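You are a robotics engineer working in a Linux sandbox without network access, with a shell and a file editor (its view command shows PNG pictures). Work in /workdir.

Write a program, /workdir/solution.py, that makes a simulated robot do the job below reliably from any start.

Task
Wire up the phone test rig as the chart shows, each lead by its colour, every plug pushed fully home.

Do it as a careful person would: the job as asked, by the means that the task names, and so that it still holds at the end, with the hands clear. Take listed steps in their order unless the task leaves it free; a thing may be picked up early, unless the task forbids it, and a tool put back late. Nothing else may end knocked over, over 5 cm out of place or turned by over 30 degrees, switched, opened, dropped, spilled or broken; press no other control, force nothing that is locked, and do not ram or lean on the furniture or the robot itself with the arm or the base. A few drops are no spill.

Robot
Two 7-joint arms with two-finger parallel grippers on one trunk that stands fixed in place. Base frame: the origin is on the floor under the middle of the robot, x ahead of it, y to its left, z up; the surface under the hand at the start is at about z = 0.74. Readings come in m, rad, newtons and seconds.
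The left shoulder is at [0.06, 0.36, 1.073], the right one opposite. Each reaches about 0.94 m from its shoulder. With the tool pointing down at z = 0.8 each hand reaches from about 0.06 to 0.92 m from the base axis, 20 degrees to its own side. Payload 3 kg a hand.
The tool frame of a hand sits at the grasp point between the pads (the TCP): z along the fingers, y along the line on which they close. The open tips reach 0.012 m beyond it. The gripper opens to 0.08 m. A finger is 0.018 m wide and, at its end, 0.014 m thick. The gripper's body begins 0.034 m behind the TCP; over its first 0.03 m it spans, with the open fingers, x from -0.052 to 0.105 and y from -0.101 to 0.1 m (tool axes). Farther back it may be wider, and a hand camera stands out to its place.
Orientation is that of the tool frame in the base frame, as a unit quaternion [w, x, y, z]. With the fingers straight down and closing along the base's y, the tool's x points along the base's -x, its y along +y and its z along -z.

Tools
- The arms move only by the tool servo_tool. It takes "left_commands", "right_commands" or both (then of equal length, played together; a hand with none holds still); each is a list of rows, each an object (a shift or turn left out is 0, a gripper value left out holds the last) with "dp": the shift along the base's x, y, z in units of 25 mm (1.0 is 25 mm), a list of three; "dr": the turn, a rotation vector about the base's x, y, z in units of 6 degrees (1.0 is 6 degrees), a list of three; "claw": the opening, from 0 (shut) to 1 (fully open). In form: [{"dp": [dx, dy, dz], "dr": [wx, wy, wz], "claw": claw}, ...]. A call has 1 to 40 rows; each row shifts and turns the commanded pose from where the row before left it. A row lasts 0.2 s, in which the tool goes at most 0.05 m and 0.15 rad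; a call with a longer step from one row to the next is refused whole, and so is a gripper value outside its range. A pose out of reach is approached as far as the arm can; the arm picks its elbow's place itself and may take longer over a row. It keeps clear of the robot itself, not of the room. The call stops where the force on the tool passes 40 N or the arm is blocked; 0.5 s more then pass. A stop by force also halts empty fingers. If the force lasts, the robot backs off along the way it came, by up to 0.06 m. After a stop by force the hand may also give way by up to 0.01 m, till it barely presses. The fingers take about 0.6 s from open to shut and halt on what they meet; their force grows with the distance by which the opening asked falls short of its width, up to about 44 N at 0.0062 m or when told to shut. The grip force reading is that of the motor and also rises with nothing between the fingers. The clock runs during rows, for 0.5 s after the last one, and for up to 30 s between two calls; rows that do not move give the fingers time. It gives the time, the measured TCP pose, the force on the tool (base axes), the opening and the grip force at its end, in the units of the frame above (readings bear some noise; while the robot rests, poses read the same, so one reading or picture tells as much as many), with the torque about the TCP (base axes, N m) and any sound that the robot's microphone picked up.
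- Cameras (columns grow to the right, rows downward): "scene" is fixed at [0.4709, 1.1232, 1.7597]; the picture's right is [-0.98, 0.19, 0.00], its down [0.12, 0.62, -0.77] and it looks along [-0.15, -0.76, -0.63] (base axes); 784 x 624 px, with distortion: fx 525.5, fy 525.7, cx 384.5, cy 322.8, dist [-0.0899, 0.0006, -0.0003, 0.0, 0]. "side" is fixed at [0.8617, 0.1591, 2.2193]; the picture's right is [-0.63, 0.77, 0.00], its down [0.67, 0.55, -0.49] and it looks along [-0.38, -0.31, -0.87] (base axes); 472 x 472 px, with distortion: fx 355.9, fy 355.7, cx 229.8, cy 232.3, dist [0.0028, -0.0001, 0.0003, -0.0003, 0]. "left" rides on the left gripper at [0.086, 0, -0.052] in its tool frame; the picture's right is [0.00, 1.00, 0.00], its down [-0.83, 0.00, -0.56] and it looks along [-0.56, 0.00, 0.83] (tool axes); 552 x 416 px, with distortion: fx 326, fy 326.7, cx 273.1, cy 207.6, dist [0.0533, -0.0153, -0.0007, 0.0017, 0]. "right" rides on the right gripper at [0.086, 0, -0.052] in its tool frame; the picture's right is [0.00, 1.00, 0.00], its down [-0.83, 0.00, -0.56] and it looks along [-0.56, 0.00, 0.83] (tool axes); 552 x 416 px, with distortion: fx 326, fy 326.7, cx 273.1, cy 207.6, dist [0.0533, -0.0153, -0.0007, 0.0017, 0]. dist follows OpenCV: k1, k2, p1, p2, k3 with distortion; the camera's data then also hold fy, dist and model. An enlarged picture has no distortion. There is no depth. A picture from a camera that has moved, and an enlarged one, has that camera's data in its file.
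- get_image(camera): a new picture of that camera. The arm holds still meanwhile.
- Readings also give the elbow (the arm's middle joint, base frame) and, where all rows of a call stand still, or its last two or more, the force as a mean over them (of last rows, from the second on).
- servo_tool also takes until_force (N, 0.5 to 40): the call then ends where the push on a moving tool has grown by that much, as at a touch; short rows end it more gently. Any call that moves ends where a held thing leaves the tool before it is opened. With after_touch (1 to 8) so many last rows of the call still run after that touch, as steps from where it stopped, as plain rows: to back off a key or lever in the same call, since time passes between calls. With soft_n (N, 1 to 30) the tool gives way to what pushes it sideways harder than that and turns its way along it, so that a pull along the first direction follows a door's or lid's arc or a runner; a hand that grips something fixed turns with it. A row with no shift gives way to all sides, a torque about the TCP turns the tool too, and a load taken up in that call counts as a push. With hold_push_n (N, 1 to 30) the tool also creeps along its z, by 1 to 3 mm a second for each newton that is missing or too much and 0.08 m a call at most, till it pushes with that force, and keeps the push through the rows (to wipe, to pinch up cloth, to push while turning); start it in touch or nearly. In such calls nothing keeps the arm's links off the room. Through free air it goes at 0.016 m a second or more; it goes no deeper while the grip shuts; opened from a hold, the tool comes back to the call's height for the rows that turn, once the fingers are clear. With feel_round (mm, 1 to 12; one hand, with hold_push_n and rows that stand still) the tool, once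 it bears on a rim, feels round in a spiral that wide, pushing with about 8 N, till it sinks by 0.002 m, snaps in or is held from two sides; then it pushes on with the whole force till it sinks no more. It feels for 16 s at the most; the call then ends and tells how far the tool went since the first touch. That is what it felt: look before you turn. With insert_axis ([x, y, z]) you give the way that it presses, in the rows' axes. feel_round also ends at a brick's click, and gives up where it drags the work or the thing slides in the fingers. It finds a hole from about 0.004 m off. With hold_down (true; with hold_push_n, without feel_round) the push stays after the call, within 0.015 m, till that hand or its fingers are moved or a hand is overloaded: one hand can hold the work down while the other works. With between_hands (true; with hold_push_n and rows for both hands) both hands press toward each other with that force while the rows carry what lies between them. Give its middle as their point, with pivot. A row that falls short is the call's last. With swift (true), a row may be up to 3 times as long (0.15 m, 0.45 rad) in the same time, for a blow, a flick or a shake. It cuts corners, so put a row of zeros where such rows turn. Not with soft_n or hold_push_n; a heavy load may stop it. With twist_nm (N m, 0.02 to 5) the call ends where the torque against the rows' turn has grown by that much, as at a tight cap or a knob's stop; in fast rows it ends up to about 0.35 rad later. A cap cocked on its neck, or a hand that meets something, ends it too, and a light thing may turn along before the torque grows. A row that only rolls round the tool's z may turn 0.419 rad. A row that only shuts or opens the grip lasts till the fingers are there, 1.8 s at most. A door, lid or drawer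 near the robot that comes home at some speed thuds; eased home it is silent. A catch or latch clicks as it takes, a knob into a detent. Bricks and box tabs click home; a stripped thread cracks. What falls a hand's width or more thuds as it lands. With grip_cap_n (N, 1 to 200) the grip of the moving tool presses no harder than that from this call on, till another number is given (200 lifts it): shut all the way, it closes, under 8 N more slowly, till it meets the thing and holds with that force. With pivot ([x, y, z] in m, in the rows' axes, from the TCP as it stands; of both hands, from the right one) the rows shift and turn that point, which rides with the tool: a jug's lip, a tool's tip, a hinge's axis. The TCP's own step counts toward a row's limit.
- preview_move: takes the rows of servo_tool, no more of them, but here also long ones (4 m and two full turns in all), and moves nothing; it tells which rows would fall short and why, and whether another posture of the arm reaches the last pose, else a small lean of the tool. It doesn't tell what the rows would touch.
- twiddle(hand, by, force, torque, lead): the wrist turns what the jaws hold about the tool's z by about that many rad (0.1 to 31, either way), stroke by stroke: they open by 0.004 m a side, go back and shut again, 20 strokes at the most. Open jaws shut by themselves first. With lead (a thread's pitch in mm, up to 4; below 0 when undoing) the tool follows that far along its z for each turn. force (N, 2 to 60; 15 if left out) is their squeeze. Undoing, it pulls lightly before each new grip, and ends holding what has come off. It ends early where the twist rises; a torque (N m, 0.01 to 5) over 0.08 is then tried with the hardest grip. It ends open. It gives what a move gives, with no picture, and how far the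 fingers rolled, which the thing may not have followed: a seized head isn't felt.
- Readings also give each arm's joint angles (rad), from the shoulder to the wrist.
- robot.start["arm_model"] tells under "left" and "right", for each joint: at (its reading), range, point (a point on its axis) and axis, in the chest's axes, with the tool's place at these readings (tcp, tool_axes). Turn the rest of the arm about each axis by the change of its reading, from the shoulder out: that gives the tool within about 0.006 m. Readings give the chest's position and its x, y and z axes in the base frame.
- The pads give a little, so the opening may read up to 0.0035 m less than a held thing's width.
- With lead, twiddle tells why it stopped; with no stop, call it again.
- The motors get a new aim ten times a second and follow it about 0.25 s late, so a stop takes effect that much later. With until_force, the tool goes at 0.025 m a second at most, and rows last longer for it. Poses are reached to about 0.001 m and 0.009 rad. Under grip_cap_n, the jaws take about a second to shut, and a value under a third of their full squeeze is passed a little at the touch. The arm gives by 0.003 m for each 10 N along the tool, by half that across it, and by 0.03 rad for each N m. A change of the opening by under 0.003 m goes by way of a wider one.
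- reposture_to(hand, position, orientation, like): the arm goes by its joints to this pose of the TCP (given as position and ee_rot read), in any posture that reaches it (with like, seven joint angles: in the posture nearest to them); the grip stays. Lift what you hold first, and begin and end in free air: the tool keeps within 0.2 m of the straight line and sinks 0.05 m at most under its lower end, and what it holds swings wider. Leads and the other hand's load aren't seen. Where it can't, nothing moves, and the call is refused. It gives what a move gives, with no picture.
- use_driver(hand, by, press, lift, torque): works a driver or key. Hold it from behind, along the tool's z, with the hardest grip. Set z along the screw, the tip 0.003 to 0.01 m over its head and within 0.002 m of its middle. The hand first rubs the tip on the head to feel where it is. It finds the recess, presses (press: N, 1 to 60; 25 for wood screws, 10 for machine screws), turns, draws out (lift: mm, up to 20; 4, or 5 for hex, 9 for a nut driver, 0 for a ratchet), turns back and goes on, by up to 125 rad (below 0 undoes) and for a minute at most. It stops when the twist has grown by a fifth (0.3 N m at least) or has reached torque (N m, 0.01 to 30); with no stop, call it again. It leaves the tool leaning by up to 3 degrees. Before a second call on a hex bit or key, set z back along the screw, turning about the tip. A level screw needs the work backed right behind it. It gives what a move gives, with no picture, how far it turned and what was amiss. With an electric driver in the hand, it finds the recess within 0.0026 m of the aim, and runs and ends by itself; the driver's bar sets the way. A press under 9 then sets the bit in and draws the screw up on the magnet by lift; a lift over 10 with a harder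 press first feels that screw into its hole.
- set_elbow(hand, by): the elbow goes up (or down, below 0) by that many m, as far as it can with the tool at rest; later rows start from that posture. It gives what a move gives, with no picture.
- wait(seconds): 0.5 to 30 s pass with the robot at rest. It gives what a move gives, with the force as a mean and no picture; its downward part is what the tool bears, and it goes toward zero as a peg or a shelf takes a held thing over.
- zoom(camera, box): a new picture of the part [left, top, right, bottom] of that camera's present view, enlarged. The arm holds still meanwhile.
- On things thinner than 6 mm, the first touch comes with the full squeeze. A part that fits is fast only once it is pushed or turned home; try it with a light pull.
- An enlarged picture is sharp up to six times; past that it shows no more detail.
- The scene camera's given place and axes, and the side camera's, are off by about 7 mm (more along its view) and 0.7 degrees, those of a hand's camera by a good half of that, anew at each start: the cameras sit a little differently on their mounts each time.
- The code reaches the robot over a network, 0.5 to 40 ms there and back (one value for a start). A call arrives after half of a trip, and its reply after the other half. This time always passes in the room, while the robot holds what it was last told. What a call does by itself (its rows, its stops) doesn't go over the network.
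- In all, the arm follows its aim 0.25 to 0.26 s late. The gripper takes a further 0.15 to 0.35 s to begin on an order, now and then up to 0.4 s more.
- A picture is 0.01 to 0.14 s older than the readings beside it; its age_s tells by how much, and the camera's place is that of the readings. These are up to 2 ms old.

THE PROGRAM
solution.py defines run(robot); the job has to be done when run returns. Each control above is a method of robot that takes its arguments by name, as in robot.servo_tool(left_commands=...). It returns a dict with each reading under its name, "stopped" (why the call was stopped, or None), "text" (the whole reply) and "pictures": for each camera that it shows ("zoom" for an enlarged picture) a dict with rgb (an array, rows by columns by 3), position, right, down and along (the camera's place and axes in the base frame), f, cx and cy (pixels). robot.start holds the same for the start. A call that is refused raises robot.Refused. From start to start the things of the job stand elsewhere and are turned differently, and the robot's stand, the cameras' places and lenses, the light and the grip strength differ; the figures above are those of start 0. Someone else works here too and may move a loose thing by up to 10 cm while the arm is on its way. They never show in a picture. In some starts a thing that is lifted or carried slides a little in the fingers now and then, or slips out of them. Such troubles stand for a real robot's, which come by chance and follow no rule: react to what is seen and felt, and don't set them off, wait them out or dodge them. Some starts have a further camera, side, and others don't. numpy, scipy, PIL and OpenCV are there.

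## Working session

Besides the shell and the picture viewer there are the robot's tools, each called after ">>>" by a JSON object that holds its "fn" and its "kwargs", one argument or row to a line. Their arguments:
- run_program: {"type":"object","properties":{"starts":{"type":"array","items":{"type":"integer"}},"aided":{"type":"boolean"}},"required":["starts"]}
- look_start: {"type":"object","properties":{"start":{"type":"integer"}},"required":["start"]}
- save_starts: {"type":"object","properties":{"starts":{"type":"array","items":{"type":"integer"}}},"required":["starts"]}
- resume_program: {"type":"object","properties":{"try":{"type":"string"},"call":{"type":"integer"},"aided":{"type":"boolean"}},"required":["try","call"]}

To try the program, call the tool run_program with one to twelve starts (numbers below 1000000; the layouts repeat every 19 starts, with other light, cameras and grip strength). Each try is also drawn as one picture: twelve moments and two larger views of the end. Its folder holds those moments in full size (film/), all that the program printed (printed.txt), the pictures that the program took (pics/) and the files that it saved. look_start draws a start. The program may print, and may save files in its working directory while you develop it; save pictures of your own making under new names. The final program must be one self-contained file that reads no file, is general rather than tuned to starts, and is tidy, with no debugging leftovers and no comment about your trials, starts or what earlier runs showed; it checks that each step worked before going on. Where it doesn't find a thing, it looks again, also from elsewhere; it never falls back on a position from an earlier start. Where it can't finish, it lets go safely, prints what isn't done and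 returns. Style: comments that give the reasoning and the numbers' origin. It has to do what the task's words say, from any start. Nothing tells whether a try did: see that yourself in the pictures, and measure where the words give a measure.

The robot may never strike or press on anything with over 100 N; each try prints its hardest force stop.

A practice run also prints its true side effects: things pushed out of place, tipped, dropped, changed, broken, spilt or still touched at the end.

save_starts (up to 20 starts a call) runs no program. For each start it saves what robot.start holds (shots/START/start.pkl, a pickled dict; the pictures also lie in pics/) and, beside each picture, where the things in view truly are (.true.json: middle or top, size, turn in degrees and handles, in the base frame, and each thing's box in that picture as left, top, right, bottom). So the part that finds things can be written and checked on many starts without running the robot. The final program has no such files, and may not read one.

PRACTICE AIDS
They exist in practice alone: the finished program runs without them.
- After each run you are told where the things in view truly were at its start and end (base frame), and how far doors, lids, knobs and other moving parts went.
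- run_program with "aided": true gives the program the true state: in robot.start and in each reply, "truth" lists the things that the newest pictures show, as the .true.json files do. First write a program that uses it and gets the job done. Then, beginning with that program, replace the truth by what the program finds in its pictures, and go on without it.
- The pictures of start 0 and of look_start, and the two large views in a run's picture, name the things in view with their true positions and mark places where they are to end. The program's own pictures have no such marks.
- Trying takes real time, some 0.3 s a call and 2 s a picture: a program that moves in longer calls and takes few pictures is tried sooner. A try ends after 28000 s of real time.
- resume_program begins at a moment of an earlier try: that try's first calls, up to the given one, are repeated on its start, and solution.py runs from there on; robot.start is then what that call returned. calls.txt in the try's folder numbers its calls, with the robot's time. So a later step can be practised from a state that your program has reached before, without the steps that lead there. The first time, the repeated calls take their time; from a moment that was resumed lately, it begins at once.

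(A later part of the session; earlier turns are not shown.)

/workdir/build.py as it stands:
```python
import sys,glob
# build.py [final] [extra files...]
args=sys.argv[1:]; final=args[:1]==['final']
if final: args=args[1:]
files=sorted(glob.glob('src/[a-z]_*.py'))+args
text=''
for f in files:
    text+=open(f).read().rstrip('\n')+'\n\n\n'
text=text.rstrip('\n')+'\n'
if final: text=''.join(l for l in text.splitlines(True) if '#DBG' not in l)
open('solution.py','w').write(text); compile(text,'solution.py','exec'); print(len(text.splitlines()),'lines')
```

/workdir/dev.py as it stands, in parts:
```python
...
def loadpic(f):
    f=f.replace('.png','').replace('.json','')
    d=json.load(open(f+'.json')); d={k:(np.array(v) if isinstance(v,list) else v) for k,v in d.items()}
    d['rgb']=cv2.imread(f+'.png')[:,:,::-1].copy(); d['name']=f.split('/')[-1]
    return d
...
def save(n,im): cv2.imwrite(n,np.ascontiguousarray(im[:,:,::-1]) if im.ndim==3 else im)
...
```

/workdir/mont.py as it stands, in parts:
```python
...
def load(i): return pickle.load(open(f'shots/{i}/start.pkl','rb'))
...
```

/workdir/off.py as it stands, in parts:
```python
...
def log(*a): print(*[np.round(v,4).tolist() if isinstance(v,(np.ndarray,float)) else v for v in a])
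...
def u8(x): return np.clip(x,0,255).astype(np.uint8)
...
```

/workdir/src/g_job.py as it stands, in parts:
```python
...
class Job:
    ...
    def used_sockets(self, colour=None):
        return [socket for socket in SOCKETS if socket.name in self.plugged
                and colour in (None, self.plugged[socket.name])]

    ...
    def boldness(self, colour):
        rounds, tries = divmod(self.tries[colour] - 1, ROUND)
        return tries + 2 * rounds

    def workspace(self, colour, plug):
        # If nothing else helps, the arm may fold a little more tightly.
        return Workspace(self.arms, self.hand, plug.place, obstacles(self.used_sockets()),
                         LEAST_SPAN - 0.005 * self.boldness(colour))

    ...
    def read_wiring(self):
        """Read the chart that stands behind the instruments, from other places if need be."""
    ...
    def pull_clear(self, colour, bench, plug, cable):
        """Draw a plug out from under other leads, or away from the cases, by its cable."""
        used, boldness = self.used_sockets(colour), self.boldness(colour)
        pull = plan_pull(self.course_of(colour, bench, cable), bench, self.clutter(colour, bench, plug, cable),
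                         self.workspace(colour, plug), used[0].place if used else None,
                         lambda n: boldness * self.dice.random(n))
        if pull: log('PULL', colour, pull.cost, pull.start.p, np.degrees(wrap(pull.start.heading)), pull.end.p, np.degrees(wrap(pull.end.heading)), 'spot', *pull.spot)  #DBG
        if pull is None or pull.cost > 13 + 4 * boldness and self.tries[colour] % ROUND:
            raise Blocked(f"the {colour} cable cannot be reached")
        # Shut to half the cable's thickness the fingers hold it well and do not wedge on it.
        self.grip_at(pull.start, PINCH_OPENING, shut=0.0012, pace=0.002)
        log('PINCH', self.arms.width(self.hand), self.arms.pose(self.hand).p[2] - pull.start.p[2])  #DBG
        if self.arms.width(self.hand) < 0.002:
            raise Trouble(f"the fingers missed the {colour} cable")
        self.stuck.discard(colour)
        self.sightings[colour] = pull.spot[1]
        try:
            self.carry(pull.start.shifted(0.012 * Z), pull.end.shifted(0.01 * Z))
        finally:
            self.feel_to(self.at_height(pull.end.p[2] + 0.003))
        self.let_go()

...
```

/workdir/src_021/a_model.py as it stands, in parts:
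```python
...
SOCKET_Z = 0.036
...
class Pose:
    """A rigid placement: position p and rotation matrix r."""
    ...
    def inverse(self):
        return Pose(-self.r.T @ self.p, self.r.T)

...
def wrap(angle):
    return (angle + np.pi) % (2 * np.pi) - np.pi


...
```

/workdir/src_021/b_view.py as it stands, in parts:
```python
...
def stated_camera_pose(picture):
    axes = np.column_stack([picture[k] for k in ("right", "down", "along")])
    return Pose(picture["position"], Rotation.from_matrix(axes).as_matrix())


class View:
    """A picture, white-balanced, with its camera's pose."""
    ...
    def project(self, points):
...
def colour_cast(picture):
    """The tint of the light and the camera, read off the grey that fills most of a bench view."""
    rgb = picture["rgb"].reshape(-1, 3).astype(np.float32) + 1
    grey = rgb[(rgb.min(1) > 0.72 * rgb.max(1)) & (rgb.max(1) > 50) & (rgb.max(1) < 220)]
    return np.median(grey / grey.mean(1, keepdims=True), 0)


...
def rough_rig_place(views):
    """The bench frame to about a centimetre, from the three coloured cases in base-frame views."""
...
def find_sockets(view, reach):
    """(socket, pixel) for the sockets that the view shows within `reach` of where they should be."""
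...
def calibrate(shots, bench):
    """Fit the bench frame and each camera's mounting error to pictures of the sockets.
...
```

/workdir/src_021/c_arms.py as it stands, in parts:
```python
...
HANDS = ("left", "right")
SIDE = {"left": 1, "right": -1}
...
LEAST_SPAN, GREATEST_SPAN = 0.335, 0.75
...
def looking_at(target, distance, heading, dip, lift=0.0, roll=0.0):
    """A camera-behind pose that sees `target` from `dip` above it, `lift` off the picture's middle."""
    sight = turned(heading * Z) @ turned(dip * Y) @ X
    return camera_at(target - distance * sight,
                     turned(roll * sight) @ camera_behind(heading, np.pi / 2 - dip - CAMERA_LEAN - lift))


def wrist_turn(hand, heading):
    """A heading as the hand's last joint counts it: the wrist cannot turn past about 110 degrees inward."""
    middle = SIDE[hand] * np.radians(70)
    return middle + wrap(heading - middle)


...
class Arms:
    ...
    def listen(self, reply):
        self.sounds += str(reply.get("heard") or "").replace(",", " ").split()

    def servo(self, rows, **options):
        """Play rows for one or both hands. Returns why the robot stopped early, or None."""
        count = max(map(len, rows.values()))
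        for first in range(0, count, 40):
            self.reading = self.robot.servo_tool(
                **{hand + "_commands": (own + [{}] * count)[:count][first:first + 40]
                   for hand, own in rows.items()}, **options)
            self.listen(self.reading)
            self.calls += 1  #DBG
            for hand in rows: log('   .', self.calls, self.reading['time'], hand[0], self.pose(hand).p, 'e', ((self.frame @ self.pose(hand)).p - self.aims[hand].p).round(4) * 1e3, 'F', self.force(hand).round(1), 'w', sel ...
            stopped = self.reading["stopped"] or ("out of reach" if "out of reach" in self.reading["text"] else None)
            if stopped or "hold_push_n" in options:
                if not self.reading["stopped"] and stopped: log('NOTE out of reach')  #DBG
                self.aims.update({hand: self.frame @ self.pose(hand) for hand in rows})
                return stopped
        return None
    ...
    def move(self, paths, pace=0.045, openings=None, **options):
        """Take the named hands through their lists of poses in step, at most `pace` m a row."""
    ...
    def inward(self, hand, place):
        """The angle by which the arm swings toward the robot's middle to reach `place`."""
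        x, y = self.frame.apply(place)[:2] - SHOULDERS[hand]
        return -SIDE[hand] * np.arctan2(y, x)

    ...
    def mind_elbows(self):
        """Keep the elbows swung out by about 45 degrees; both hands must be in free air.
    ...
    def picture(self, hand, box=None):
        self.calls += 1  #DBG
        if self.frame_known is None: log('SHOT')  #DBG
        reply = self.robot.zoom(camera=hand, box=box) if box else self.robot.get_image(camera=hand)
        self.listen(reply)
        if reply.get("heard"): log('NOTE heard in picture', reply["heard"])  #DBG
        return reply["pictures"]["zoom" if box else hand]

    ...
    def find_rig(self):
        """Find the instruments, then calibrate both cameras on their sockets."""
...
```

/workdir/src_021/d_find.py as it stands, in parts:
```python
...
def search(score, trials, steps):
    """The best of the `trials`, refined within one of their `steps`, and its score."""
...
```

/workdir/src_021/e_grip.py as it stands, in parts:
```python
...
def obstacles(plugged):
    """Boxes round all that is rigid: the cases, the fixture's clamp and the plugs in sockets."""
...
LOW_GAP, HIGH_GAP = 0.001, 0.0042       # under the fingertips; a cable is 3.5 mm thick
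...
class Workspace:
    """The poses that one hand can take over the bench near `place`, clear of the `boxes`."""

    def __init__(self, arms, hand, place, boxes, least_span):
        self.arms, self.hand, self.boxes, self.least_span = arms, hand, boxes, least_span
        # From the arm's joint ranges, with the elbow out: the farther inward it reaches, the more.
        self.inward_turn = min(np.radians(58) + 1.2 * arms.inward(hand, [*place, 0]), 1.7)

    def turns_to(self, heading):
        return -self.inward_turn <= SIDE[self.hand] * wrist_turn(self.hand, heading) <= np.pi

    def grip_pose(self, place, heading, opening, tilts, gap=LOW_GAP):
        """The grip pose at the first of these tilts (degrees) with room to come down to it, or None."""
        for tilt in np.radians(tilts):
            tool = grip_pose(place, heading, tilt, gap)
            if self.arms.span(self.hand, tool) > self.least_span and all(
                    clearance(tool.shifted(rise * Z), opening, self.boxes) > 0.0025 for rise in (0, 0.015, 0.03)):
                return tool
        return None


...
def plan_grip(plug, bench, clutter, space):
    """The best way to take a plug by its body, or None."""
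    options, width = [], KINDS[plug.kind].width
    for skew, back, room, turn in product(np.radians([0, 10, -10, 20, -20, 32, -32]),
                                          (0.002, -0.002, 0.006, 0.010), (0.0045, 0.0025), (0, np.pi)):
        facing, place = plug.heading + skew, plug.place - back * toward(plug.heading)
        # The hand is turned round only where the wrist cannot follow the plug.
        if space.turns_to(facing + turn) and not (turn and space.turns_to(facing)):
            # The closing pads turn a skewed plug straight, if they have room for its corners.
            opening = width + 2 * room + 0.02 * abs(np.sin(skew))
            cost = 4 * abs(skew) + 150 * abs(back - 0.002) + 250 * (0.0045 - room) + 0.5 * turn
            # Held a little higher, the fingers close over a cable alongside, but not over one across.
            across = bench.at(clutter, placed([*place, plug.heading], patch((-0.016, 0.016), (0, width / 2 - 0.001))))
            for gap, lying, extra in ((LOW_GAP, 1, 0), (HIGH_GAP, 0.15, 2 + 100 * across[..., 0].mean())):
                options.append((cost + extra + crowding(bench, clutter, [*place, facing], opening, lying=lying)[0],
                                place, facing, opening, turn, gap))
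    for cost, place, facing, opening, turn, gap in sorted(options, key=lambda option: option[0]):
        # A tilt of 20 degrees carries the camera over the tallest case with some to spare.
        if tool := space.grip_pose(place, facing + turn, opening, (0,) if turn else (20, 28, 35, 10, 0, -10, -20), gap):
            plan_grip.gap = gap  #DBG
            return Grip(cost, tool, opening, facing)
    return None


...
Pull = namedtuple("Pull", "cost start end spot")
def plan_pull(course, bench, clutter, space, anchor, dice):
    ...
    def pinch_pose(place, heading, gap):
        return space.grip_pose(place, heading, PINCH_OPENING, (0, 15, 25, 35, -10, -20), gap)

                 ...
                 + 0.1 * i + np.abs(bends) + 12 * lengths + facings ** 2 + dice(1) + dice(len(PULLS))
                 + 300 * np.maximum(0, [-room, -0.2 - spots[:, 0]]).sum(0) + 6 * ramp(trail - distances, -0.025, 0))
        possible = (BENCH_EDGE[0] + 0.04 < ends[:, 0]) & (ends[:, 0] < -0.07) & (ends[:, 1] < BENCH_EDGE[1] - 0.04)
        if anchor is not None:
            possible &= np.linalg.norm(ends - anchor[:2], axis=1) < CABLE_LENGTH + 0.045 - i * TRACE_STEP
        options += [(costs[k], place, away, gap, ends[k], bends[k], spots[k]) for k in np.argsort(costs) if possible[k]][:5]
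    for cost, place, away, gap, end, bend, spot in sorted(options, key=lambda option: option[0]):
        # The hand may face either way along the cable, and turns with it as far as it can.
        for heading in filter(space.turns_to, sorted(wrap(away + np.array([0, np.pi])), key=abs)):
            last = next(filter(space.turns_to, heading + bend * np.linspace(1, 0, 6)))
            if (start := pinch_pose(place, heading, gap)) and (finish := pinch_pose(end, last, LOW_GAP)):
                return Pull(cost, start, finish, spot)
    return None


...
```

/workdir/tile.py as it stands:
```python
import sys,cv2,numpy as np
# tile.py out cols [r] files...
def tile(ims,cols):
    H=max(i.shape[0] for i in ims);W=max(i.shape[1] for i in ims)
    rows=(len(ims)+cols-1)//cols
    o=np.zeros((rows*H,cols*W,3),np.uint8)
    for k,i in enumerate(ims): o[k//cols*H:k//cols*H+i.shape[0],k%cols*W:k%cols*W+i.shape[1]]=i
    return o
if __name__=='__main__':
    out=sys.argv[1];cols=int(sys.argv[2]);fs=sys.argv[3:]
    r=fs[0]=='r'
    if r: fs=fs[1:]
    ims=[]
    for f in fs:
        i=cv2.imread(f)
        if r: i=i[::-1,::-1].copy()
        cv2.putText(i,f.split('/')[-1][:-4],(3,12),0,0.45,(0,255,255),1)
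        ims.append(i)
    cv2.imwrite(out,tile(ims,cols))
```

```bash
cd /workdir && cat > t35.py <<'E'
from off import *
import io,contextlib
def shots_of(d):
    fs=[f for f in sorted(glob.glob(d+'/pics/*.png'),key=lambda f:int(f.split('/')[-1].split('_')[0])) if not f.split('/')[-1].startswith('000')][:10]
    return {h:[loadpic(f) for f in fs if h in f.split('/')[-1]] for h in HANDS}
def rough_of(d):
    return Pose(json.loads(re.search(r'\[.*?\]',[l for l in open(d+'/log.txt') if l.startswith('rough')][0]).group(0)))
if __name__=='__main__':
  d='runs/'+sys.argv[1]; shots=shots_of(d)
  frame,err,miss=calibrate(shots,rough_of(d))
  ims=[]
  for h in HANDS:
    for p in shots[h]:
        v=View(p,frame.inverse()@stated_camera_pose(p)@err[h])
        im=u8(v.rgb).copy()
        for s,px in find_sockets(v,0.003):
            q=v.project(s.place); cv2.line(im,tuple(q.round().astype(int)),tuple((q+(px-q)*30).round().astype(int)),(255,0,255),1); cv2.circle(im,tuple(q.round().astype(int)),2,(0,255,0),-1)
        ims.append(cv2.resize(im,(400,301),interpolation=cv2.INTER_AREA))
  save('v/a.png',tile(ims,5))
E
rm v/a.png; python3 t35.py 021_start49 | cut -c1-100
```

```text
calib [8, 6, 6, 6, 7, 5, 5, 4, 5, 5] 0.3426 [-1.4989, -2.8028, -0.5066, -0.8723, -1.354, 2.8177, -3.
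calib [8, 6, 6, 6, 6, 4, 4, 4, 6, 5] 0.2537 [-0.9365, -3.059, -0.5667, -1.765, -2.343, 3.9853, -3.04
calib [8, 6, 6, 6, 7, 4, 4, 3, 6, 5] 0.1998 [-0.7598, -2.6011, -0.7516, -2.0556, -2.1134, 3.9202, -2
```

View /workdir/v/a.png

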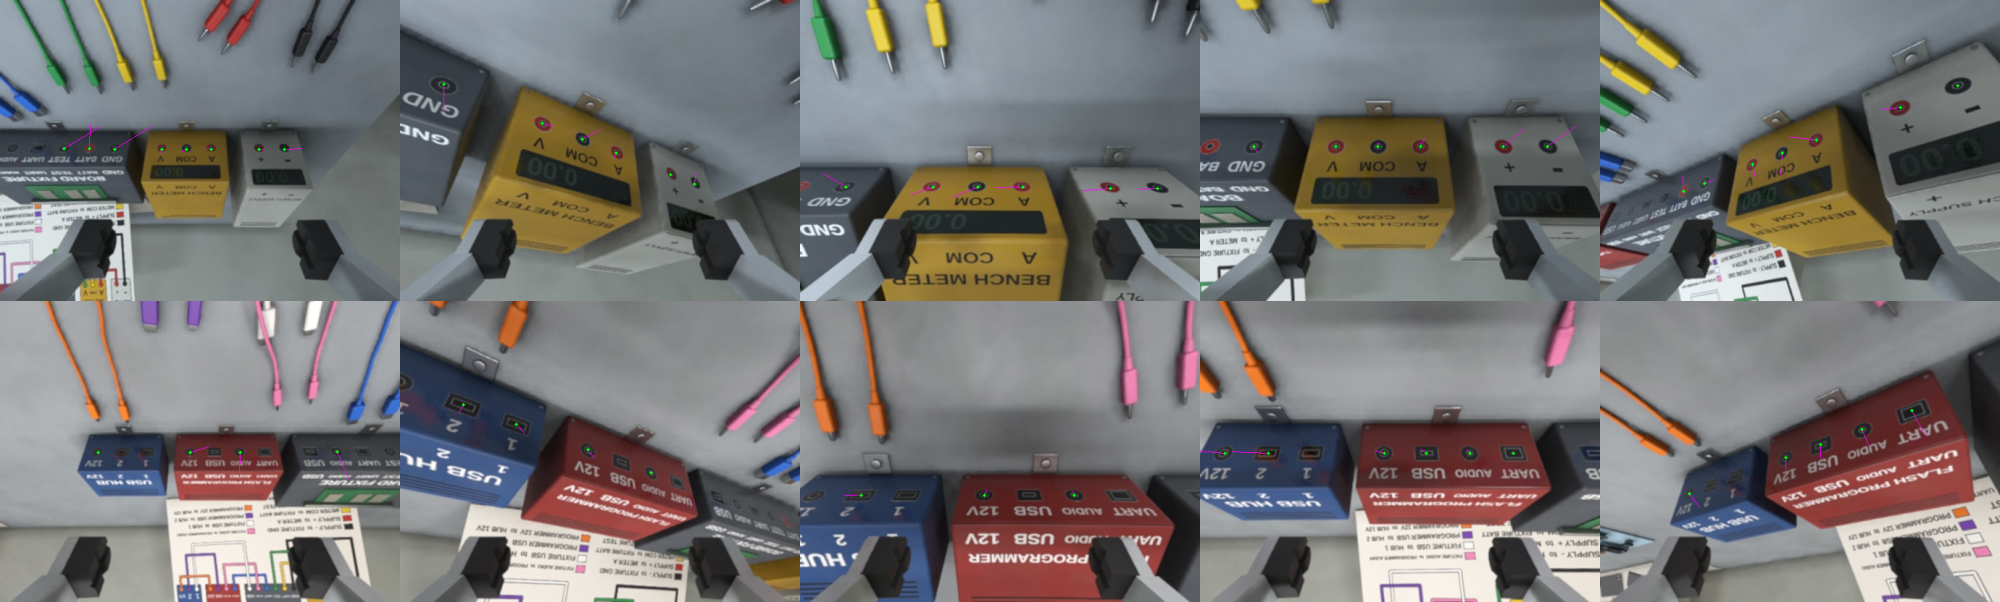

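```bash
cd /workdir && cat runs/021_start49/pics/012_left.json | tr -d ' \n' | cut -c1-700; echo; cat > t36.py <<'E'
from t35 import *
for d in sorted(glob.glob('runs/021_start*')+glob.glob('runs/019_start*')+glob.glob('runs/018_start*')):
    try: s=shots_of(d); miss=[l for l in open(d+'/log.txt') if l.startswith('FRAME')][0].split()[-1]
    except Exception as e: continue
    print(d[5:],miss,[[float(p.get('age_s',-1)) for p in s[h]] for h in HANDS])
E
python3 t36.py | cut -c1-200; head -30 runs/021_start49/calls.txt | cut -c1-150; sed -n 1,30p runs/021_start49/log.txt | cut -c1-170
```

```text
{"position":[0.601,0.1651,0.94],"right":[0.001,1.0,-0.0035],"down":[0.9022,0.0006,0.4314],"along":[0.4314,-0.0036,-0.9022],"f":326.0,"cx":273.1,"cy":207.6,"fy":326.7,"dist":[0.0533,-0.0153,-0.0007,0.0017,0],"model":"radial","age_s":0.123}

018_start0 0.0932 [[0.081, 0.086, 0.098, 0.11, 0.098], [0.105, 0.101, 0.089, 0.101, 0.079]]
019_start0 0.1216 [[0.104, 0.102, 0.081, 0.092, 0.104], [0.085, 0.084, 0.105, 0.107, 0.096]]
019_start1 0.1254 [[0.032, 0.041, 0.018, 0.051, 0.037], [0.021, 0.03, 0.04, 0.026, 0.036]]
019_start2 0.0962 [[0.037, 0.026, 0.037, 0.036, 0.023], [0.024, 0.023, 0.024, 0.033, 0.043]]
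019_start3 0.1065 [[0.033, 0.032, 0.032, 0.031, 0.021], [0.04, 0.03, 0.019, 0.019, 0.028]]
021_start39 0.0869 [[0.032, 0.028, 0.038, 0.024, 0.044], [0.028, 0.024, 0.044, 0.021, 0.04]]
021_start40 0.0918 [[0.018, 0.033, 0.027, 0.042, 0.037], [0.021, 0.017, 0.044, 0.016, 0.03]]
021_start41 0.0873 [[0.029, 0.038, 0.025, 0.03, 0.041], [0.034, 0.033, 0.03, 0.025, 0.036]]
021_start42 0.1091 [[0.088, 0.077, 0.092, 0.074, 0.09], [0.074, 0.073, 0.078, 0.083, 0.075]]
021_start44 0.095 [[0.038, 0.021, 0.047, 0.018, 0.045], [0.023, 0.039, 0.042, 0.027, 0.03]]
021_start47 0.0568 [[0.026, 0.038, 0.05, 0.028, 0.036], [0.039, 0.051, 0.029, 0.031, 0.049]]
021_start49 0.1998 [[0.124, 0.109, 0.123, 0.131, 0.134], [0.104, 0.123, 0.126, 0.111, 0.114]]
021_start50 0.0836 [[0.021, 0.046, 0.018, 0.034, 0.018], [0.019, 0.02, 0.028, 0.021, 0.015]]
021_start51 0.0797 [[0.045, 0.055, 0.034, 0.044, 0.048], [0.036, 0.056, 0.048, 0.045, 0.038]]
021_start53 0.161 [[0.131, 0.127, 0.112, 0.12, 0.12], [0.105, 0.104, 0.098, 0.107, 0.116]]
021_start54 0.0771 [[0.044, 0.031, 0.045, 0.049, 0.053], [0.029, 0.03, 0.044, 0.024, 0.051]]
021_start56 0.0957 [[0.025, 0.02, 0.022, 0.033, 0.021], [0.03, 0.048, 0.027, 0.037, 0.049]]
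1 4.2 s reposture_to
2 7.8 s reposture_to
3 10.3 s servo_tool
4 10.3 s get_image
5 10.4 s get_image
6 12.4 s servo_tool
7 12.4 s get_image
8 12.5 s get_image
9 14.8 s servo_tool
10 14.9 s get_image
11 14.9 s get_image
12 16.7 s servo_tool
13 16.7 s get_image
14 16.8 s get_image
15 18.9 s servo_tool
16 19.0 s get_image
17 19.0 s get_image
18 27.0 s servo_tool
19 27.1 s get_image
20 29.0 s servo_tool
21 29.0 s get_image
22 31.7 s servo_tool
23 31.7 s get_image
24 35.4 s servo_tool
25 35.4 s get_image
26 39.0 s servo_tool
27 39.0 s get_image
28 42.3 s servo_tool
29 42.3 s get_image
30 48.2 s servo_tool
rough [0.716, 0.296, 0.74] [0.9968000054359436, 0.8776000142097473, 0.689300000667572]
ELBOW left 0.0055 [0.2, 0.1, 0.1, 2.0, -0.0, 1.0, 0.3] [-1.0, 0.7, 1.5, 1.9, -0.7, 1.2, 0.8] 4.2
ELBOW right -0.005 [0.1, -0.1, 0.1, 2.1, 0.0, 1.2, 0.2] [-1.4, 0.5, 1.8, 2.0, -0.6, 1.3, 0.6] 7.8
   . 1 10.3 l [-0.197, -0.1296, 0.2249] e [-1.0, 0.4, 0.1] F [0.3, 0.0, 0.4] w 0.08 q [-1.3, 0.4, 1.7, 2.5, -1.1, 0.6, 1.2]  
   . 1 10.3 r [-0.1965, -0.6182, 0.2249] e [-0.5, 1.8, 0.1] F [-0.3, 0.4, 0.6] w 0.0801 q [-1.9, 0.6, 1.8, 2.6, -1.2, 0.6, 0.9]  
SHOT
SHOT
   . 4 12.4 l [-0.0649, -0.1707, 0.1477] e [0.8, 0.3, 0.5] F [-0.3, -0.5, -0.9] w 0.08 q [-0.4, 0.7, 0.9, 1.9, -1.2, 0.9, 1.7]  
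   . 4 12.4 r [-0.0655, -0.6607, 0.1471] e [0.2, 0.3, -0.1] F [-0.9, -0.1, 0.5] w 0.0801 q [-1.3, 0.9, 1.2, 2.2, -1.2, 0.6, 0.1]  
SHOT
SHOT
   . 7 14.8 l [-0.038, -0.1302, 0.1347] e [-0.1, -0.2, -0.3] F [0.2, 0.4, 0.5] w 0.08 q [-0.5, 1.0, 1.1, 1.6, -0.8, 1.2, 0.8]  
   . 7 14.8 r [-0.0387, -0.621, 0.1352] e [-0.8, -1.0, 0.2] F [0.3, -0.7, 1.3] w 0.0801 q [-0.8, 0.9, 1.1, 1.8, -0.8, 1.2, 0.5]  
SHOT
SHOT
   . 10 16.7 l [-0.0764, -0.1296, 0.1363] e [0.2, 0.4, 0.2] F [-0.9, 1.0, -0.9] w 0.08 q [-0.7, 0.7, 1.0, 2.1, -1.4, 0.6, 1.3]  
   . 10 16.7 r [-0.077, -0.6197, 0.1371] e [-0.4, 0.3, 1.0] F [0.5, -0.8, 0.1] w 0.0801 q [-1.0, 0.6, 1.0, 2.2, -1.4, 0.4, 1.1]  
SHOT
SHOT
   . 13 18.9 l [-0.0647, -0.0899, 0.1478] e [1.0, -0.9, 0.6] F [-0.3, 0.1, -0.1] w 0.08 q [-0.9, 0.8, 1.1, 2.1, -1.2, 0.6, 0.4]  
   . 13 18.9 r [-0.0647, -0.5789, 0.1465] e [1.0, 0.1, -0.7] F [-0.8, 0.5, 0.0] w 0.0801 q [-0.8, 0.6, 1.0, 2.1, -1.2, 0.7, 1.6]  
SHOT
SHOT
calib [8, 6, 6, 6, 7, 5, 5, 4, 5, 5] 0.3426 [-1.4989, -2.8028, -0.5066, -0.8723, -1.354, 2.8177, -3.3477, 11.5116, -5.6541, -2.7619, 1.8241, -3.7323, -2.7682, 2.9003, -7.
calib [8, 6, 6, 6, 6, 4, 4, 4, 6, 5] 0.2537 [-0.9365, -3.059, -0.5667, -1.765, -2.343, 3.9853, -3.0482, 15.6748, -3.2668, -2.0608, 1.6236, -4.061, -2.8498, 1.2372, -7.694
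calib [8, 6, 6, 6, 7, 4, 4, 3, 6, 5] 0.1998 [-0.7598, -2.6012, -0.7516, -2.0556, -2.1135, 3.9202, -2.9246, 16.1325, -2.4232, -0.8333, 1.931, -4.2468, -2.8444, 0.6068, -7.
FRAME [0.7152, 0.2934, 0.7392] -0.0021 0.1998
   . 16 27.0 r [-0.0597, -0.4706, 0.3548] e [-1.4, -0.6, 0.9] F [-0.5, -0.1, -0.7] w 0.0801 q [-1.2, 0.3, 1.6, 2.2, -1.1, 0.5, 1.1]  
   . 16 27.0 l [-0.0745, -0.2712, 0.1447] e [0.5, -0.1, -0.3] F [1.6, -0.3, -0.4] w 0.08 q [-0.7, 1.3, 1.3, 1.8, -1.1, 0.8, -0.6]  
VIEW 017_right right [-0.163429, -0.469798, 0.337617, 1.426254, 1.419006, 1.048616, 0.985801, 1.0, 1.014989] [-0.074483, -0.271153, 0.144652, 1.92094, 1.910822, -0.530782
```

```bash
cd /workdir && python3 - <<'E'
import re
def sub(f,a,b,n=1):
    t=open(f).read(); assert t.count(a)>=1,(f,a); assert n==0 or t.count(a)==n,(f,a,t.count(a)); open(f,'w').write(t.replace(a,b))
sub('src/c_arms.py','''        self.calls += 1  #DBG
        if self.frame_known is None: log('SHOT')  #DBG
''','''        self.calls += 2  #DBG
        if self.frame_known is None: log('SHOT')  #DBG
        # A picture is up to 0.14 s older than the pose that comes with it, so the arms first come to rest.
        self.reading = self.robot.wait(seconds=0.5)
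        self.listen(self.reading)
''')
sub('src/e_grip.py','''    """The poses that one hand can take over the bench near `place`, clear of the `boxes`."""

    def __init__(self, arms, hand, place, boxes, least_span):
        self.arms, self.hand, self.boxes, self.least_span = arms, hand, boxes, least_span
        # From the arm's joint ranges, with the elbow out: the farther inward it reaches, the more.
        self.inward_turn = min(np.radians(58) + 1.2 * arms.inward(hand, [*place, 0]), 1.7)

    def turns_to(self, heading):
        return -self.inward_turn <= SIDE[self.hand] * wrist_turn(self.hand, heading) <= np.pi
''','''    """The poses that one hand can take over the bench, clear of the `boxes`."""

    def __init__(self, arms, hand, boxes, least_span):
        self.arms, self.hand, self.boxes, self.least_span = arms, hand, boxes, least_span

    def turns_to(self, place, heading):
        # From the arm's joint ranges, with the elbow out: the farther inward it reaches, the more.
        inward_turn = min(np.radians(58) + 1.2 * self.arms.inward(self.hand, [*place, 0]), 1.7)
        return -inward_turn <= SIDE[self.hand] * wrist_turn(self.hand, heading) <= np.pi
''')
sub('src/e_grip.py','''        if space.turns_to(facing + turn) and not (turn and space.turns_to(facing)):''','''        if space.turns_to(place, facing + turn) and not (turn and space.turns_to(place, facing)):''')
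sub('src/e_grip.py','''        for heading in filter(space.turns_to, sorted(wrap(away + np.array([0, np.pi])), key=abs)):
            last = next(filter(space.turns_to, heading + bend * np.linspace(1, 0, 6)))
            if (start := pinch_pose(place, heading, gap)) and (finish := pinch_pose(end, last, LOW_GAP)):
                return Pull(cost, start, finish, spot)
''','''        for heading in sorted(wrap(away + np.array([0, np.pi])), key=abs):
            lasts = [last for last in heading + bend * np.linspace(1, -1, 11) if space.turns_to(end, last)]
            if (lasts and space.turns_to(place, heading) and (start := pinch_pose(place, heading, gap))
                    and (finish := pinch_pose(end, lasts[0], LOW_GAP))):
                return Pull(cost, start, finish, spot)
''')
sub('src/g_job.py','''    def workspace(self, colour, plug):
        # If nothing else helps, the arm may fold a little more tightly.
        return Workspace(self.arms, self.hand, plug.place, obstacles(self.used_sockets()),
                         LEAST_SPAN - 0.005 * self.boldness(colour))''','''    def workspace(self, colour):
        # If nothing else helps, the arm may fold a little more tightly.
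        return Workspace(self.arms, self.hand, obstacles(self.used_sockets()), LEAST_SPAN - 0.005 * self.boldness(colour))''')
sub('src/g_job.py','self.workspace(colour, plug)','self.workspace(colour)',2)
sub('src/g_job.py','shut=0.0012, pace=0.002)','shut=0.0012, pace=0.001)')
E
cat > x_cal.py <<'E'
def run(robot):
    job = Job(robot)
    job.arms.find_rig()
    print([l for l in open('log.txt') if l.startswith(('calib', 'FRAME'))][-2:])
    print(bool(job.read_wiring()), open('log.txt').read().count('unread'))
E
python3 build.py x_cal.py
```

```text
1700 lines
```

>>> {"fn": "run_program", "kwargs": {
  "starts": [49,53,42]
}}

```text
start 49: the program ran to its end; ended at 37 s after 30 calls; force stops 0; side effects: none; picture: runs/022_start49/film.png
truly, at the start (base frame, m): black test lead middle [0.449, 0.3, 0.742]; black plug middle [0.575, 0.302, 0.745], turned -95.0 degrees; black plug middle [0.566, 0.274, 0.745], turned -91.0 degrees; red test lead middle [0.44, 0.252, 0.755]; red plug middle [0.552, 0.203, 0.745], turned -172.0 degrees; red plug middle [0.538, 0.18, 0.745], turned -29.0 degrees; yellow test lead middle [0.476, 0.086, 0.742]; yellow plug middle [0.596, 0.119, 0.745], turned -85.0 degrees; yellow plug middle [0.6, 0.077, 0.745], turned -85.0 degrees; green test lead middle [0.483, 0.014, 0.742]; green plug middle [0.606, 0.035, 0.745], turned -90.0 degrees; green plug middle [0.606, -0.007, 0.745], turned -90.0 degrees; blue test lead middle [0.537, -0.119, 0.742]; blue plug middle [0.649, -0.067, 0.746], turned -75.0 degrees; blue plug middle [0.659, -0.108, 0.746], turned -75.0 degrees; pink test lead middle [0.512, -0.236, 0.746]
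truly, at the end (base frame, m): black test lead middle [0.449, 0.3, 0.742]; red test lead middle [0.44, 0.252, 0.755]; yellow test lead middle [0.476, 0.086, 0.742]; yellow plug middle [0.596, 0.119, 0.745], turned -85.0 degrees; yellow plug middle [0.6, 0.077, 0.745], turned -85.0 degrees; green test lead middle [0.483, 0.014, 0.742]; green plug middle [0.606, 0.035, 0.745], turned -90.0 degrees; green plug middle [0.606, -0.007, 0.745], turned -90.0 degrees; blue test lead middle [0.537, -0.119, 0.742]; blue plug middle [0.649, -0.067, 0.746], turned -75.0 degrees; blue plug middle [0.659, -0.108, 0.746], turned -75.0 degrees; pink test lead middle [0.512, -0.236, 0.746]; pink plug middle [0.621, -0.18, 0.745], turned -74.0 degrees; pink plug middle [0.632, -0.221, 0.745], turned -74.0 degrees; white test lead middle [0.418, -0.263, 0.743]; white plug middle [0.529, -0.216, 0.744], turned -79.0 degrees
['calib [9, 6, 6, 6, 6, 4, 4, 4, 7, 5] 0.1232 [-2.3414, -3.1456, -0.1951, -0.4994, -2.5763, 3.1164, -4.2014, 14.1561, -2.7069, -1.0204, -1.573, -4.8488, -3.3531, -0.9528, 5.3979, -0.9422]\n', 'FRAME [0.7137, 0.2929, 0.7398] -0.0005 0.1232\n']
True 0

start 53: the program ran to its end; ended at 36 s after 30 calls; force stops 0; side effects: none; picture: runs/022_start53/film.png
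truly, at the start (base frame, m): black test lead middle [0.562, 0.366, 0.742]; black plug middle [0.678, 0.411, 0.745], turned -79.0 degrees; black plug middle [0.686, 0.369, 0.745], turned -79.0 degrees; red test lead middle [0.483, 0.213, 0.743]; red plug middle [0.605, 0.241, 0.746], turned -87.0 degrees; red plug middle [0.607, 0.198, 0.745], turned -87.0 degrees; yellow test lead middle [0.599, 0.25, 0.742]; yellow plug middle [0.713, 0.201, 0.745], turned -123.0 degrees; yellow plug middle [0.691, 0.165, 0.745], turned -123.0 degrees; green test lead middle [0.556, 0.058, 0.742]; green plug middle [0.679, 0.074, 0.745], turned -92.0 degrees; green plug middle [0.678, 0.032, 0.745], turned -92.0 degrees; blue test lead middle [0.554, -0.106, 0.744]; blue plug middle [0.641, -0.021, 0.746], turned -57.0 degrees; blue plug middle [0.668, -0.056, 0.746], turned -59.0 degrees; pink test lead middle [0.559, -0.159, 0.742]
truly, at the end (base frame, m): black test lead middle [0.562, 0.366, 0.742]; black plug middle [0.678, 0.411, 0.745], turned -79.0 degrees; black plug middle [0.686, 0.369, 0.745], turned -79.0 degrees; red test lead middle [0.483, 0.213, 0.743]; red plug middle [0.605, 0.241, 0.746], turned -87.0 degrees; red plug middle [0.607, 0.198, 0.745], turned -87.0 degrees; yellow test lead middle [0.599, 0.25, 0.742]; yellow plug middle [0.713, 0.201, 0.745], turned -123.0 degrees; yellow plug middle [0.691, 0.165, 0.745], turned -123.0 degrees; green test lead middle [0.556, 0.058, 0.742]; green plug middle [0.679, 0.074, 0.745], turned -92.0 degrees; green plug middle [0.678, 0.032, 0.745], turned -92.0 degrees; blue test lead middle [0.554, -0.106, 0.744]; blue plug middle [0.641, -0.021, 0.746], turned -57.0 degrees; blue plug middle [0.668, -0.056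, 0.746], turned -59.0 degrees; pink test lead middle [0.559, -0.159, 0.742]
['calib [8, 6, 6, 6, 6, 6, 6, 6, 7, 5] 0.1012 [0.3383, -6.2724, -0.7759, -3.1325, -2.9614, 3.0048, 7.2513, 12.8923, -4.5684, -3.8711, -3.1498, -2.1862, 4.7969, -4.5935, -3.7131, 2.0524]\n', 'FRAME [0.7643, 0.3437, 0.7392] -0.0031 0.1012\n']
True 0

start 42: the program ran to its end; ended at 36 s after 30 calls; force stops 0; side effects: none; picture: runs/022_start42/film.png
truly, at the start (base frame, m): black test lead middle [0.334, 0.281, 0.742]; black plug middle [0.455, 0.251, 0.745], turned -114.0 degrees; black plug middle [0.438, 0.213, 0.745], turned -114.0 degrees; red test lead middle [0.435, 0.181, 0.742]; red plug middle [0.561, 0.175, 0.745], turned -108.0 degrees; red plug middle [0.548, 0.135, 0.745], turned -108.0 degrees; yellow test lead middle [0.292, -0.074, 0.741]; yellow plug middle [0.414, -0.045, 0.745], turned -87.0 degrees; yellow plug middle [0.416, -0.087, 0.745], turned -87.0 degrees; green test lead middle [0.449, 0.059, 0.742]; green plug middle [0.571, 0.085, 0.745], turned -88.0 degrees; green plug middle [0.573, 0.043, 0.745], turned -88.0 degrees; blue test lead middle [0.402, -0.157, 0.742]; blue plug middle [0.52, -0.129, 0.746], turned -83.0 degrees; blue plug middle [0.525, -0.17, 0.746], turned -84.0 degrees; pink test lead middle [0.41, -0.224, 0.742]
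truly, at the end (base frame, m): black test lead middle [0.334, 0.281, 0.742]; black plug middle [0.455, 0.251, 0.745], turned -114.0 degrees; black plug middle [0.438, 0.213, 0.745], turned -114.0 degrees; red test lead middle [0.435, 0.181, 0.742]; red plug middle [0.561, 0.175, 0.745], turned -108.0 degrees; red plug middle [0.548, 0.135, 0.745], turned -108.0 degrees; yellow test lead middle [0.292, -0.074, 0.741]; yellow plug middle [0.414, -0.045, 0.745], turned -87.0 degrees; yellow plug middle [0.416, -0.087, 0.745], turned -87.0 degrees; green test lead middle [0.449, 0.059, 0.742]; green plug middle [0.571, 0.085, 0.745], turned -88.0 degrees; green plug middle [0.573, 0.043, 0.745], turned -88.0 degrees; blue test lead middle [0.402, -0.157, 0.742]; blue plug middle [0.52, -0.129, 0.746], turned -83.0 degrees; blue plug middle [0.525, -0.17, 0.746], turned -84.0 degrees; pink test lead middle [0.41, -0.224, 0.742]
['calib [9, 6, 6, 6, 6, 9, 6, 6, 6, 7] 0.0715 [-7.025, -4.3481, -0.2775, -0.0433, 0.4946, -1.2091, -9.734, -2.8122, -0.3521, -6.365, -1.167, -1.6106, 2.9224, 1.4865, -1.3433, 3.7572]\n', 'FRAME [0.613, 0.2437, 0.7397] -0.0 0.0715\n']
True 0
```

```bash
cd /workdir && cat > x_cal.py <<'E'
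def run(robot):
    job = Job(robot)
    self = job.arms
    pictures = self.robot.start["pictures"]
    self.frame = rough_rig_place([View(pictures[hand], stated_camera_pose(pictures[hand]),
                                       colour_cast(pictures[hand])) for hand in HANDS])
    self.mind_elbows()
    shots = {hand: [] for hand in HANDS}
    zooms = {hand: [] for hand in HANDS}
    for distance, *angles in ((0.36, 0, 35, 0), (0.22, 32, 37, 0), (0.20, 0, 55, 10),
                              (0.21, 0, 33, 0), (0.22, -32, 37, 0)):
        self.move({hand: [looking_at([0, y, SOCKET_Z], distance, *np.radians(angles))]
                   for hand, y in zip(HANDS, (-0.13, -0.62))})
        for hand in HANDS:
            shots[hand].append(self.picture(hand))
            for box in ([10, 90, 286, 298], [266, 90, 542, 298]):
                zooms[hand].append(self.picture(hand, box))
    pickle.dump((shots, zooms, self.frame.p), open('cal.pkl', 'wb'))
    for s in (shots, zooms):
        calibrate(s, self.frame)
    print(*[l for l in open('log.txt') if l.startswith(('calib', 'FRAME'))][2::3])
E
python3 build.py x_cal.py
```

```text
1716 lines
```

>>> {"fn": "run_program", "kwargs": {
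  "starts": [49,53,54,40]
}}

```text
start 49: the program ran to its end; ended at 50 s after 67 calls; force stops 0; side effects: none; picture: runs/023_start49/film.png
truly, at the start (base frame, m): black test lead middle [0.449, 0.3, 0.742]; black plug middle [0.575, 0.302, 0.745], turned -95.0 degrees; black plug middle [0.566, 0.274, 0.745], turned -91.0 degrees; red test lead middle [0.44, 0.252, 0.755]; red plug middle [0.552, 0.203, 0.745], turned -172.0 degrees; red plug middle [0.538, 0.18, 0.745], turned -29.0 degrees; yellow test lead middle [0.476, 0.086, 0.742]; yellow plug middle [0.596, 0.119, 0.745], turned -85.0 degrees; yellow plug middle [0.6, 0.077, 0.745], turned -85.0 degrees; green test lead middle [0.483, 0.014, 0.742]; green plug middle [0.606, 0.035, 0.745], turned -90.0 degrees; green plug middle [0.606, -0.007, 0.745], turned -90.0 degrees; blue test lead middle [0.537, -0.119, 0.742]; blue plug middle [0.649, -0.067, 0.746], turned -75.0 degrees; blue plug middle [0.659, -0.108, 0.746], turned -75.0 degrees; pink test lead middle [0.512, -0.236, 0.746]
truly, at the end (base frame, m): red test lead middle [0.44, 0.252, 0.755]; yellow test lead middle [0.476, 0.086, 0.742]; yellow plug middle [0.596, 0.119, 0.745], turned -85.0 degrees; yellow plug middle [0.6, 0.077, 0.745], turned -85.0 degrees; green test lead middle [0.483, 0.014, 0.742]; green plug middle [0.606, 0.035, 0.745], turned -90.0 degrees; green plug middle [0.606, -0.007, 0.745], turned -90.0 degrees; blue test lead middle [0.537, -0.119, 0.742]; blue plug middle [0.649, -0.067, 0.746], turned -75.0 degrees; blue plug middle [0.659, -0.108, 0.746], turned -75.0 degrees; pink test lead middle [0.512, -0.236, 0.746]; pink plug middle [0.621, -0.18, 0.745], turned -74.0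 degrees; pink plug middle [0.632, -0.221, 0.745], turned -74.0 degrees; white test lead middle [0.418, -0.263, 0.743]; white plug middle [0.529, -0.216, 0.744], turned -79.0 degrees; white plug middle [0.537, -0.258, 0.744], turned -79.0 degrees
calib [7, 6, 6, 6, 7, 4, 4, 5, 7, 5] 0.1317 [-0.861, -2.6201, -0.6434, -3.5403, -2.0554, 3.6348, -3.6023, 14.7152, -3.1886, 0.1354, 0.8637, -4.8154, -3.115, 0.6419, -3.8465, 1.4048]
 calib [6, 3, 3, 3, 3, 3, 3, 3, 4, 3, 4, 6, 3, 4, 3, 3, 4, 3, 4, 3] 0.065 [-2.5562, -3.0621, 0.0228, -0.7376, -2.6057, 1.1515, -4.3289, 4.1998, -2.9589, 0.5141, -0.5816, -5.7488, -3.3798, -5.8471, 0.0061, -0.4791]

start 53: the program ran to its end; ended at 49 s after 67 calls; force stops 0; side effects: none; picture: runs/023_start53/film.png
truly, at the start (base frame, m): black test lead middle [0.562, 0.366, 0.742]; black plug middle [0.678, 0.411, 0.745], turned -79.0 degrees; black plug middle [0.686, 0.369, 0.745], turned -79.0 degrees; red test lead middle [0.483, 0.213, 0.743]; red plug middle [0.605, 0.241, 0.746], turned -87.0 degrees; red plug middle [0.607, 0.198, 0.745], turned -87.0 degrees; yellow test lead middle [0.599, 0.25, 0.742]; yellow plug middle [0.713, 0.201, 0.745], turned -123.0 degrees; yellow plug middle [0.691, 0.165, 0.745], turned -123.0 degrees; green test lead middle [0.556, 0.058, 0.742]; green plug middle [0.679, 0.074, 0.745], turned -92.0 degrees; green plug middle [0.678, 0.032, 0.745], turned -92.0 degrees; blue test lead middle [0.554, -0.106, 0.744]; blue plug middle [0.641, -0.021, 0.746], turned -57.0 degrees; blue plug middle [0.668, -0.056, 0.746], turned -59.0 degrees; pink test lead middle [0.559, -0.159, 0.742]
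truly, at the end (base frame, m): black test lead middle [0.562, 0.366, 0.742]; black plug middle [0.678, 0.411, 0.745], turned -79.0 degrees; black plug middle [0.686, 0.369, 0.745], turned -79.0 degrees; red test lead middle [0.483, 0.213, 0.743]; red plug middle [0.605, 0.241, 0.746], turned -87.0 degrees; red plug middle [0.607, 0.198, 0.745], turned -87.0 degrees; yellow test lead middle [0.599, 0.25, 0.742]; yellow plug middle [0.713, 0.201, 0.745], turned -123.0 degrees; yellow plug middle [0.691, 0.165, 0.745], turned -123.0 degrees; green test lead middle [0.556, 0.058, 0.742]; green plug middle [0.679, 0.074, 0.745], turned -92.0 degrees; green plug middle [0.678, 0.032, 0.745], turned -92.0 degrees; blue test lead middle [0.554, -0.106, 0.744]; blue plug middle [0.641, -0.021, 0.746], turned -57.0 degrees; blue plug middle [0.668, -0.056, 0.746], turned -59.0 degrees; pink test lead middle [0.559, -0.159, 0.742]
calib [9, 6, 6, 6, 6, 5, 6, 6, 7, 5] 0.1354 [0.5421, -7.0204, -1.047, -3.2031, -4.1574, 3.0898, 7.1347, 14.0457, -3.5339, -3.8451, -3.638, -1.7823, 5.0697, -2.4339, -4.8121, 2.4645]
 calib [6, 3, 3, 3, 3, 3, 3, 3, 3, 3, 4, 6, 3, 3, 3, 3, 4, 3, 4, 3] 0.048 [-1.0426, -6.5289, -0.1989, -0.734, -3.739, 1.0721, 6.2915, 3.1488, -3.5538, -3.8238, -3.622, -1.6224, 4.6613, -3.7908, -3.2209, 0.251]

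start 54: the program ran to its end; ended at 49 s after 67 calls; force stops 0; side effects: none; picture: runs/023_start54/film.png
truly, at the start (base frame, m): black test lead middle [0.455, 0.372, 0.742]; black plug middle [0.539, 0.463, 0.745], turned -52.0 degrees; black plug middle [0.566, 0.43, 0.745], turned -54.0 degrees; red test lead middle [0.378, 0.289, 0.743]; red plug middle [0.493, 0.314, 0.746], turned -89.0 degrees; red plug middle [0.503, 0.303, 0.745], turned -77.0 degrees; yellow test lead middle [0.408, 0.222, 0.742]; yellow plug middle [0.532, 0.222, 0.745], turned -100.0 degrees; yellow plug middle [0.525, 0.181, 0.745], turned -100.0 degrees; green test lead middle [0.409, 0.125, 0.742]; green plug middle [0.531, 0.149, 0.745], turned -89.0 degrees; green plug middle [0.532, 0.107, 0.745], turned -89.0 degrees; blue test lead middle [0.373, 0.022, 0.744]; blue plug middle [0.491, 0.07, 0.746], turned -75.0 degrees; blue plug middle [0.491, 0.03, 0.746], turned -77.0 degrees; pink test lead middle [0.38, -0.045, 0.744]
truly, at the end (base frame, m): black test lead middle [0.455, 0.372, 0.742]; black plug middle [0.539, 0.463, 0.745], turned -52.0 degrees; black plug middle [0.566, 0.43, 0.745], turned -54.0 degrees; red test lead middle [0.378, 0.289, 0.743]; red plug middle [0.493, 0.314, 0.746], turned -89.0 degrees; red plug middle [0.503, 0.303, 0.745], turned -77.0 degrees; yellow test lead middle [0.408, 0.222, 0.742]; yellow plug middle [0.532, 0.222, 0.745], turned -100.0 degrees; yellow plug middle [0.525, 0.181, 0.745], turned -100.0 degrees; green test lead middle [0.409, 0.125, 0.742]; green plug middle [0.531, 0.149, 0.745], turned -89.0 degrees; green plug middle [0.532, 0.107, 0.745], turned -89.0 degrees; blue test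 lead middle [0.373, 0.022, 0.744]; blue plug middle [0.491, 0.07, 0.746], turned -75.0 degrees; blue plug middle [0.491, 0.03, 0.746], turned -77.0 degrees; pink test lead middle [0.38, -0.045, 0.744]
calib [9, 6, 6, 6, 7, 3, 4, 3, 7, 5] 0.0679 [-0.8138, 1.7635, 0.4815, 0.8832, -3.5593, 1.8333, -4.7925, -3.7806, 2.8019, 4.0624, 1.7664, 5.3283, 0.3575, 14.2308, 8.4597, -5.87]
 calib [6, 3, 3, 3, 3, 3, 4, 3, 4, 3, 4, 6, 3, 3, 3, 3, 4, 3, 4, 3] 0.0433 [-0.6104, 1.8165, 0.5724, 0.3161, -3.4386, 1.9551, -4.8712, -3.4349, 2.1007, 4.1379, 1.8598, 3.6229, 0.0938, 6.251, 7.5497, -5.1212]

start 40: the program ran to its end; ended at 49 s after 67 calls; force stops 0; side effects: none; picture: runs/023_start40/film.png
truly, at the start (base frame, m): black test lead middle [0.451, 0.348, 0.742]; black plug middle [0.571, 0.314, 0.745], turned -116.0 degrees; black plug middle [0.552, 0.276, 0.745], turned -116.0 degrees; red test lead middle [0.492, 0.264, 0.742]; red plug middle [0.609, 0.224, 0.745], turned -119.0 degrees; red plug middle [0.589, 0.187, 0.745], turned -119.0 degrees; yellow test lead middle [0.547, 0.089, 0.742]; yellow plug middle [0.666, 0.126, 0.745], turned -83.0 degrees; yellow plug middle [0.672, 0.085, 0.745], turned -83.0 degrees; green test lead middle [0.481, -0.049, 0.745]; green plug middle [0.576, 0.035, 0.746], turned -57.0 degrees; green plug middle [0.594, -0.004, 0.746], turned -57.0 degrees; blue test lead middle [0.54, -0.056, 0.743]; blue plug middle [0.663, -0.057, 0.746], turned -100.0 degrees; blue plug middle [0.656, -0.098, 0.746], turned -99.0 degrees; pink test lead middle [0.485, -0.162, 0.742]
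truly, at the end (base frame, m): black test lead middle [0.451, 0.348, 0.742]; black plug middle [0.571, 0.314, 0.745], turned -116.0 degrees; black plug middle [0.552, 0.276, 0.745], turned -116.0 degrees; red test lead middle [0.492, 0.264, 0.742]; red plug middle [0.609, 0.224, 0.745], turned -119.0 degrees; red plug middle [0.589, 0.187, 0.745], turned -119.0 degrees; yellow test lead middle [0.547, 0.089, 0.742]; yellow plug middle [0.666, 0.126, 0.745], turned -83.0 degrees; yellow plug middle [0.672, 0.085, 0.745], turned -83.0 degrees; green test lead middle [0.481, -0.049, 0.745]; green plug middle [0.576, 0.035, 0.746], turned -57.0 degrees; green plug middle [0.594, -0.004, 0.746], turned -57.0 degrees; blue test lead middle [0.54, -0.056, 0.743]; blue plug middle [0.663, -0.057, 0.746], turned -100.0 degrees; blue plug middle [0.656, -0.098, 0.746], turned -99.0 degrees; pink test lead middle [0.485, -0.162, 0.742]
calib [7, 6, 6, 6, 6, 6, 6, 6, 7, 5] 0.0897 [-2.4753, 3.5756, -0.366, -0.316, 0.1278, 2.7758, 2.5574, -5.8694, 0.2156, 2.1841, 4.9319, -0.8428, 3.0966, 1.3471, -8.2473, -8.986]
 calib [6, 3, 3, 3, 3, 3, 3, 3, 3, 3, 4, 6, 3, 4, 3, 3, 4, 3, 4, 3] 0.0632 [-2.7673, 3.4978, -0.0287, 0.5466, 0.0202, 2.5134, 2.3018, -7.5498, -0.0689, 2.2849, 4.7656, -0.6799, 2.9909, 0.5262, -8.1372, -9.7357]
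```

```bash
cd /workdir && cat > t37.py <<'E'
from off import *
for d in sorted(glob.glob('runs/023_*')):
    shots,zooms,p=pickle.load(open(d+'/cal.pkl','rb'))
    for h in HANDS:
        print(d[-2:],h,np.median([colour_cast(p) for p in shots[h]],0).round(3),np.median([colour_cast(p) for p in zooms[h]],0).round(3),colour_cast(shots[h][0]).round(3), colour_cast(loadpic(d+'/pics/000_%s.png'%h)).round(3))
E
python3 t37.py
```

```text
40 left [1.019 1.016 0.967] [1.016 1.014 0.972] [1.019 1.016 0.968] [1.021 1.017 0.965]
40 right [1.013 1.01  0.979] [1.009 1.008 0.983] [1.013 1.01  0.978] [1.011 1.009 0.981]
49 left [0.932 1.007 1.063] [0.932 1.005 1.064] [0.935 1.008 1.061] [0.934 1.008 1.061]
49 right [0.986 1.    1.015] [0.983 0.999 1.017] [0.984 1.002 1.015] [0.984 1.002 1.015]
53 left [0.937 1.003 1.063] [0.934 1.001 1.066] [0.938 1.003 1.063] [0.933 1.    1.068]
53 right [0.974 0.997 1.032] [0.971 0.995 1.034] [0.973 0.998 1.032] [0.971 0.998 1.032]
54 left [1.01  1.004 0.988] [1.006 1.002 0.993] [1.01  1.005 0.988] [1.007 1.003 0.992]
54 right [1.007 1.003 0.992] [1.003 1.002 0.995] [1.007 1.005 0.99 ] [1.008 1.004 0.989]
```

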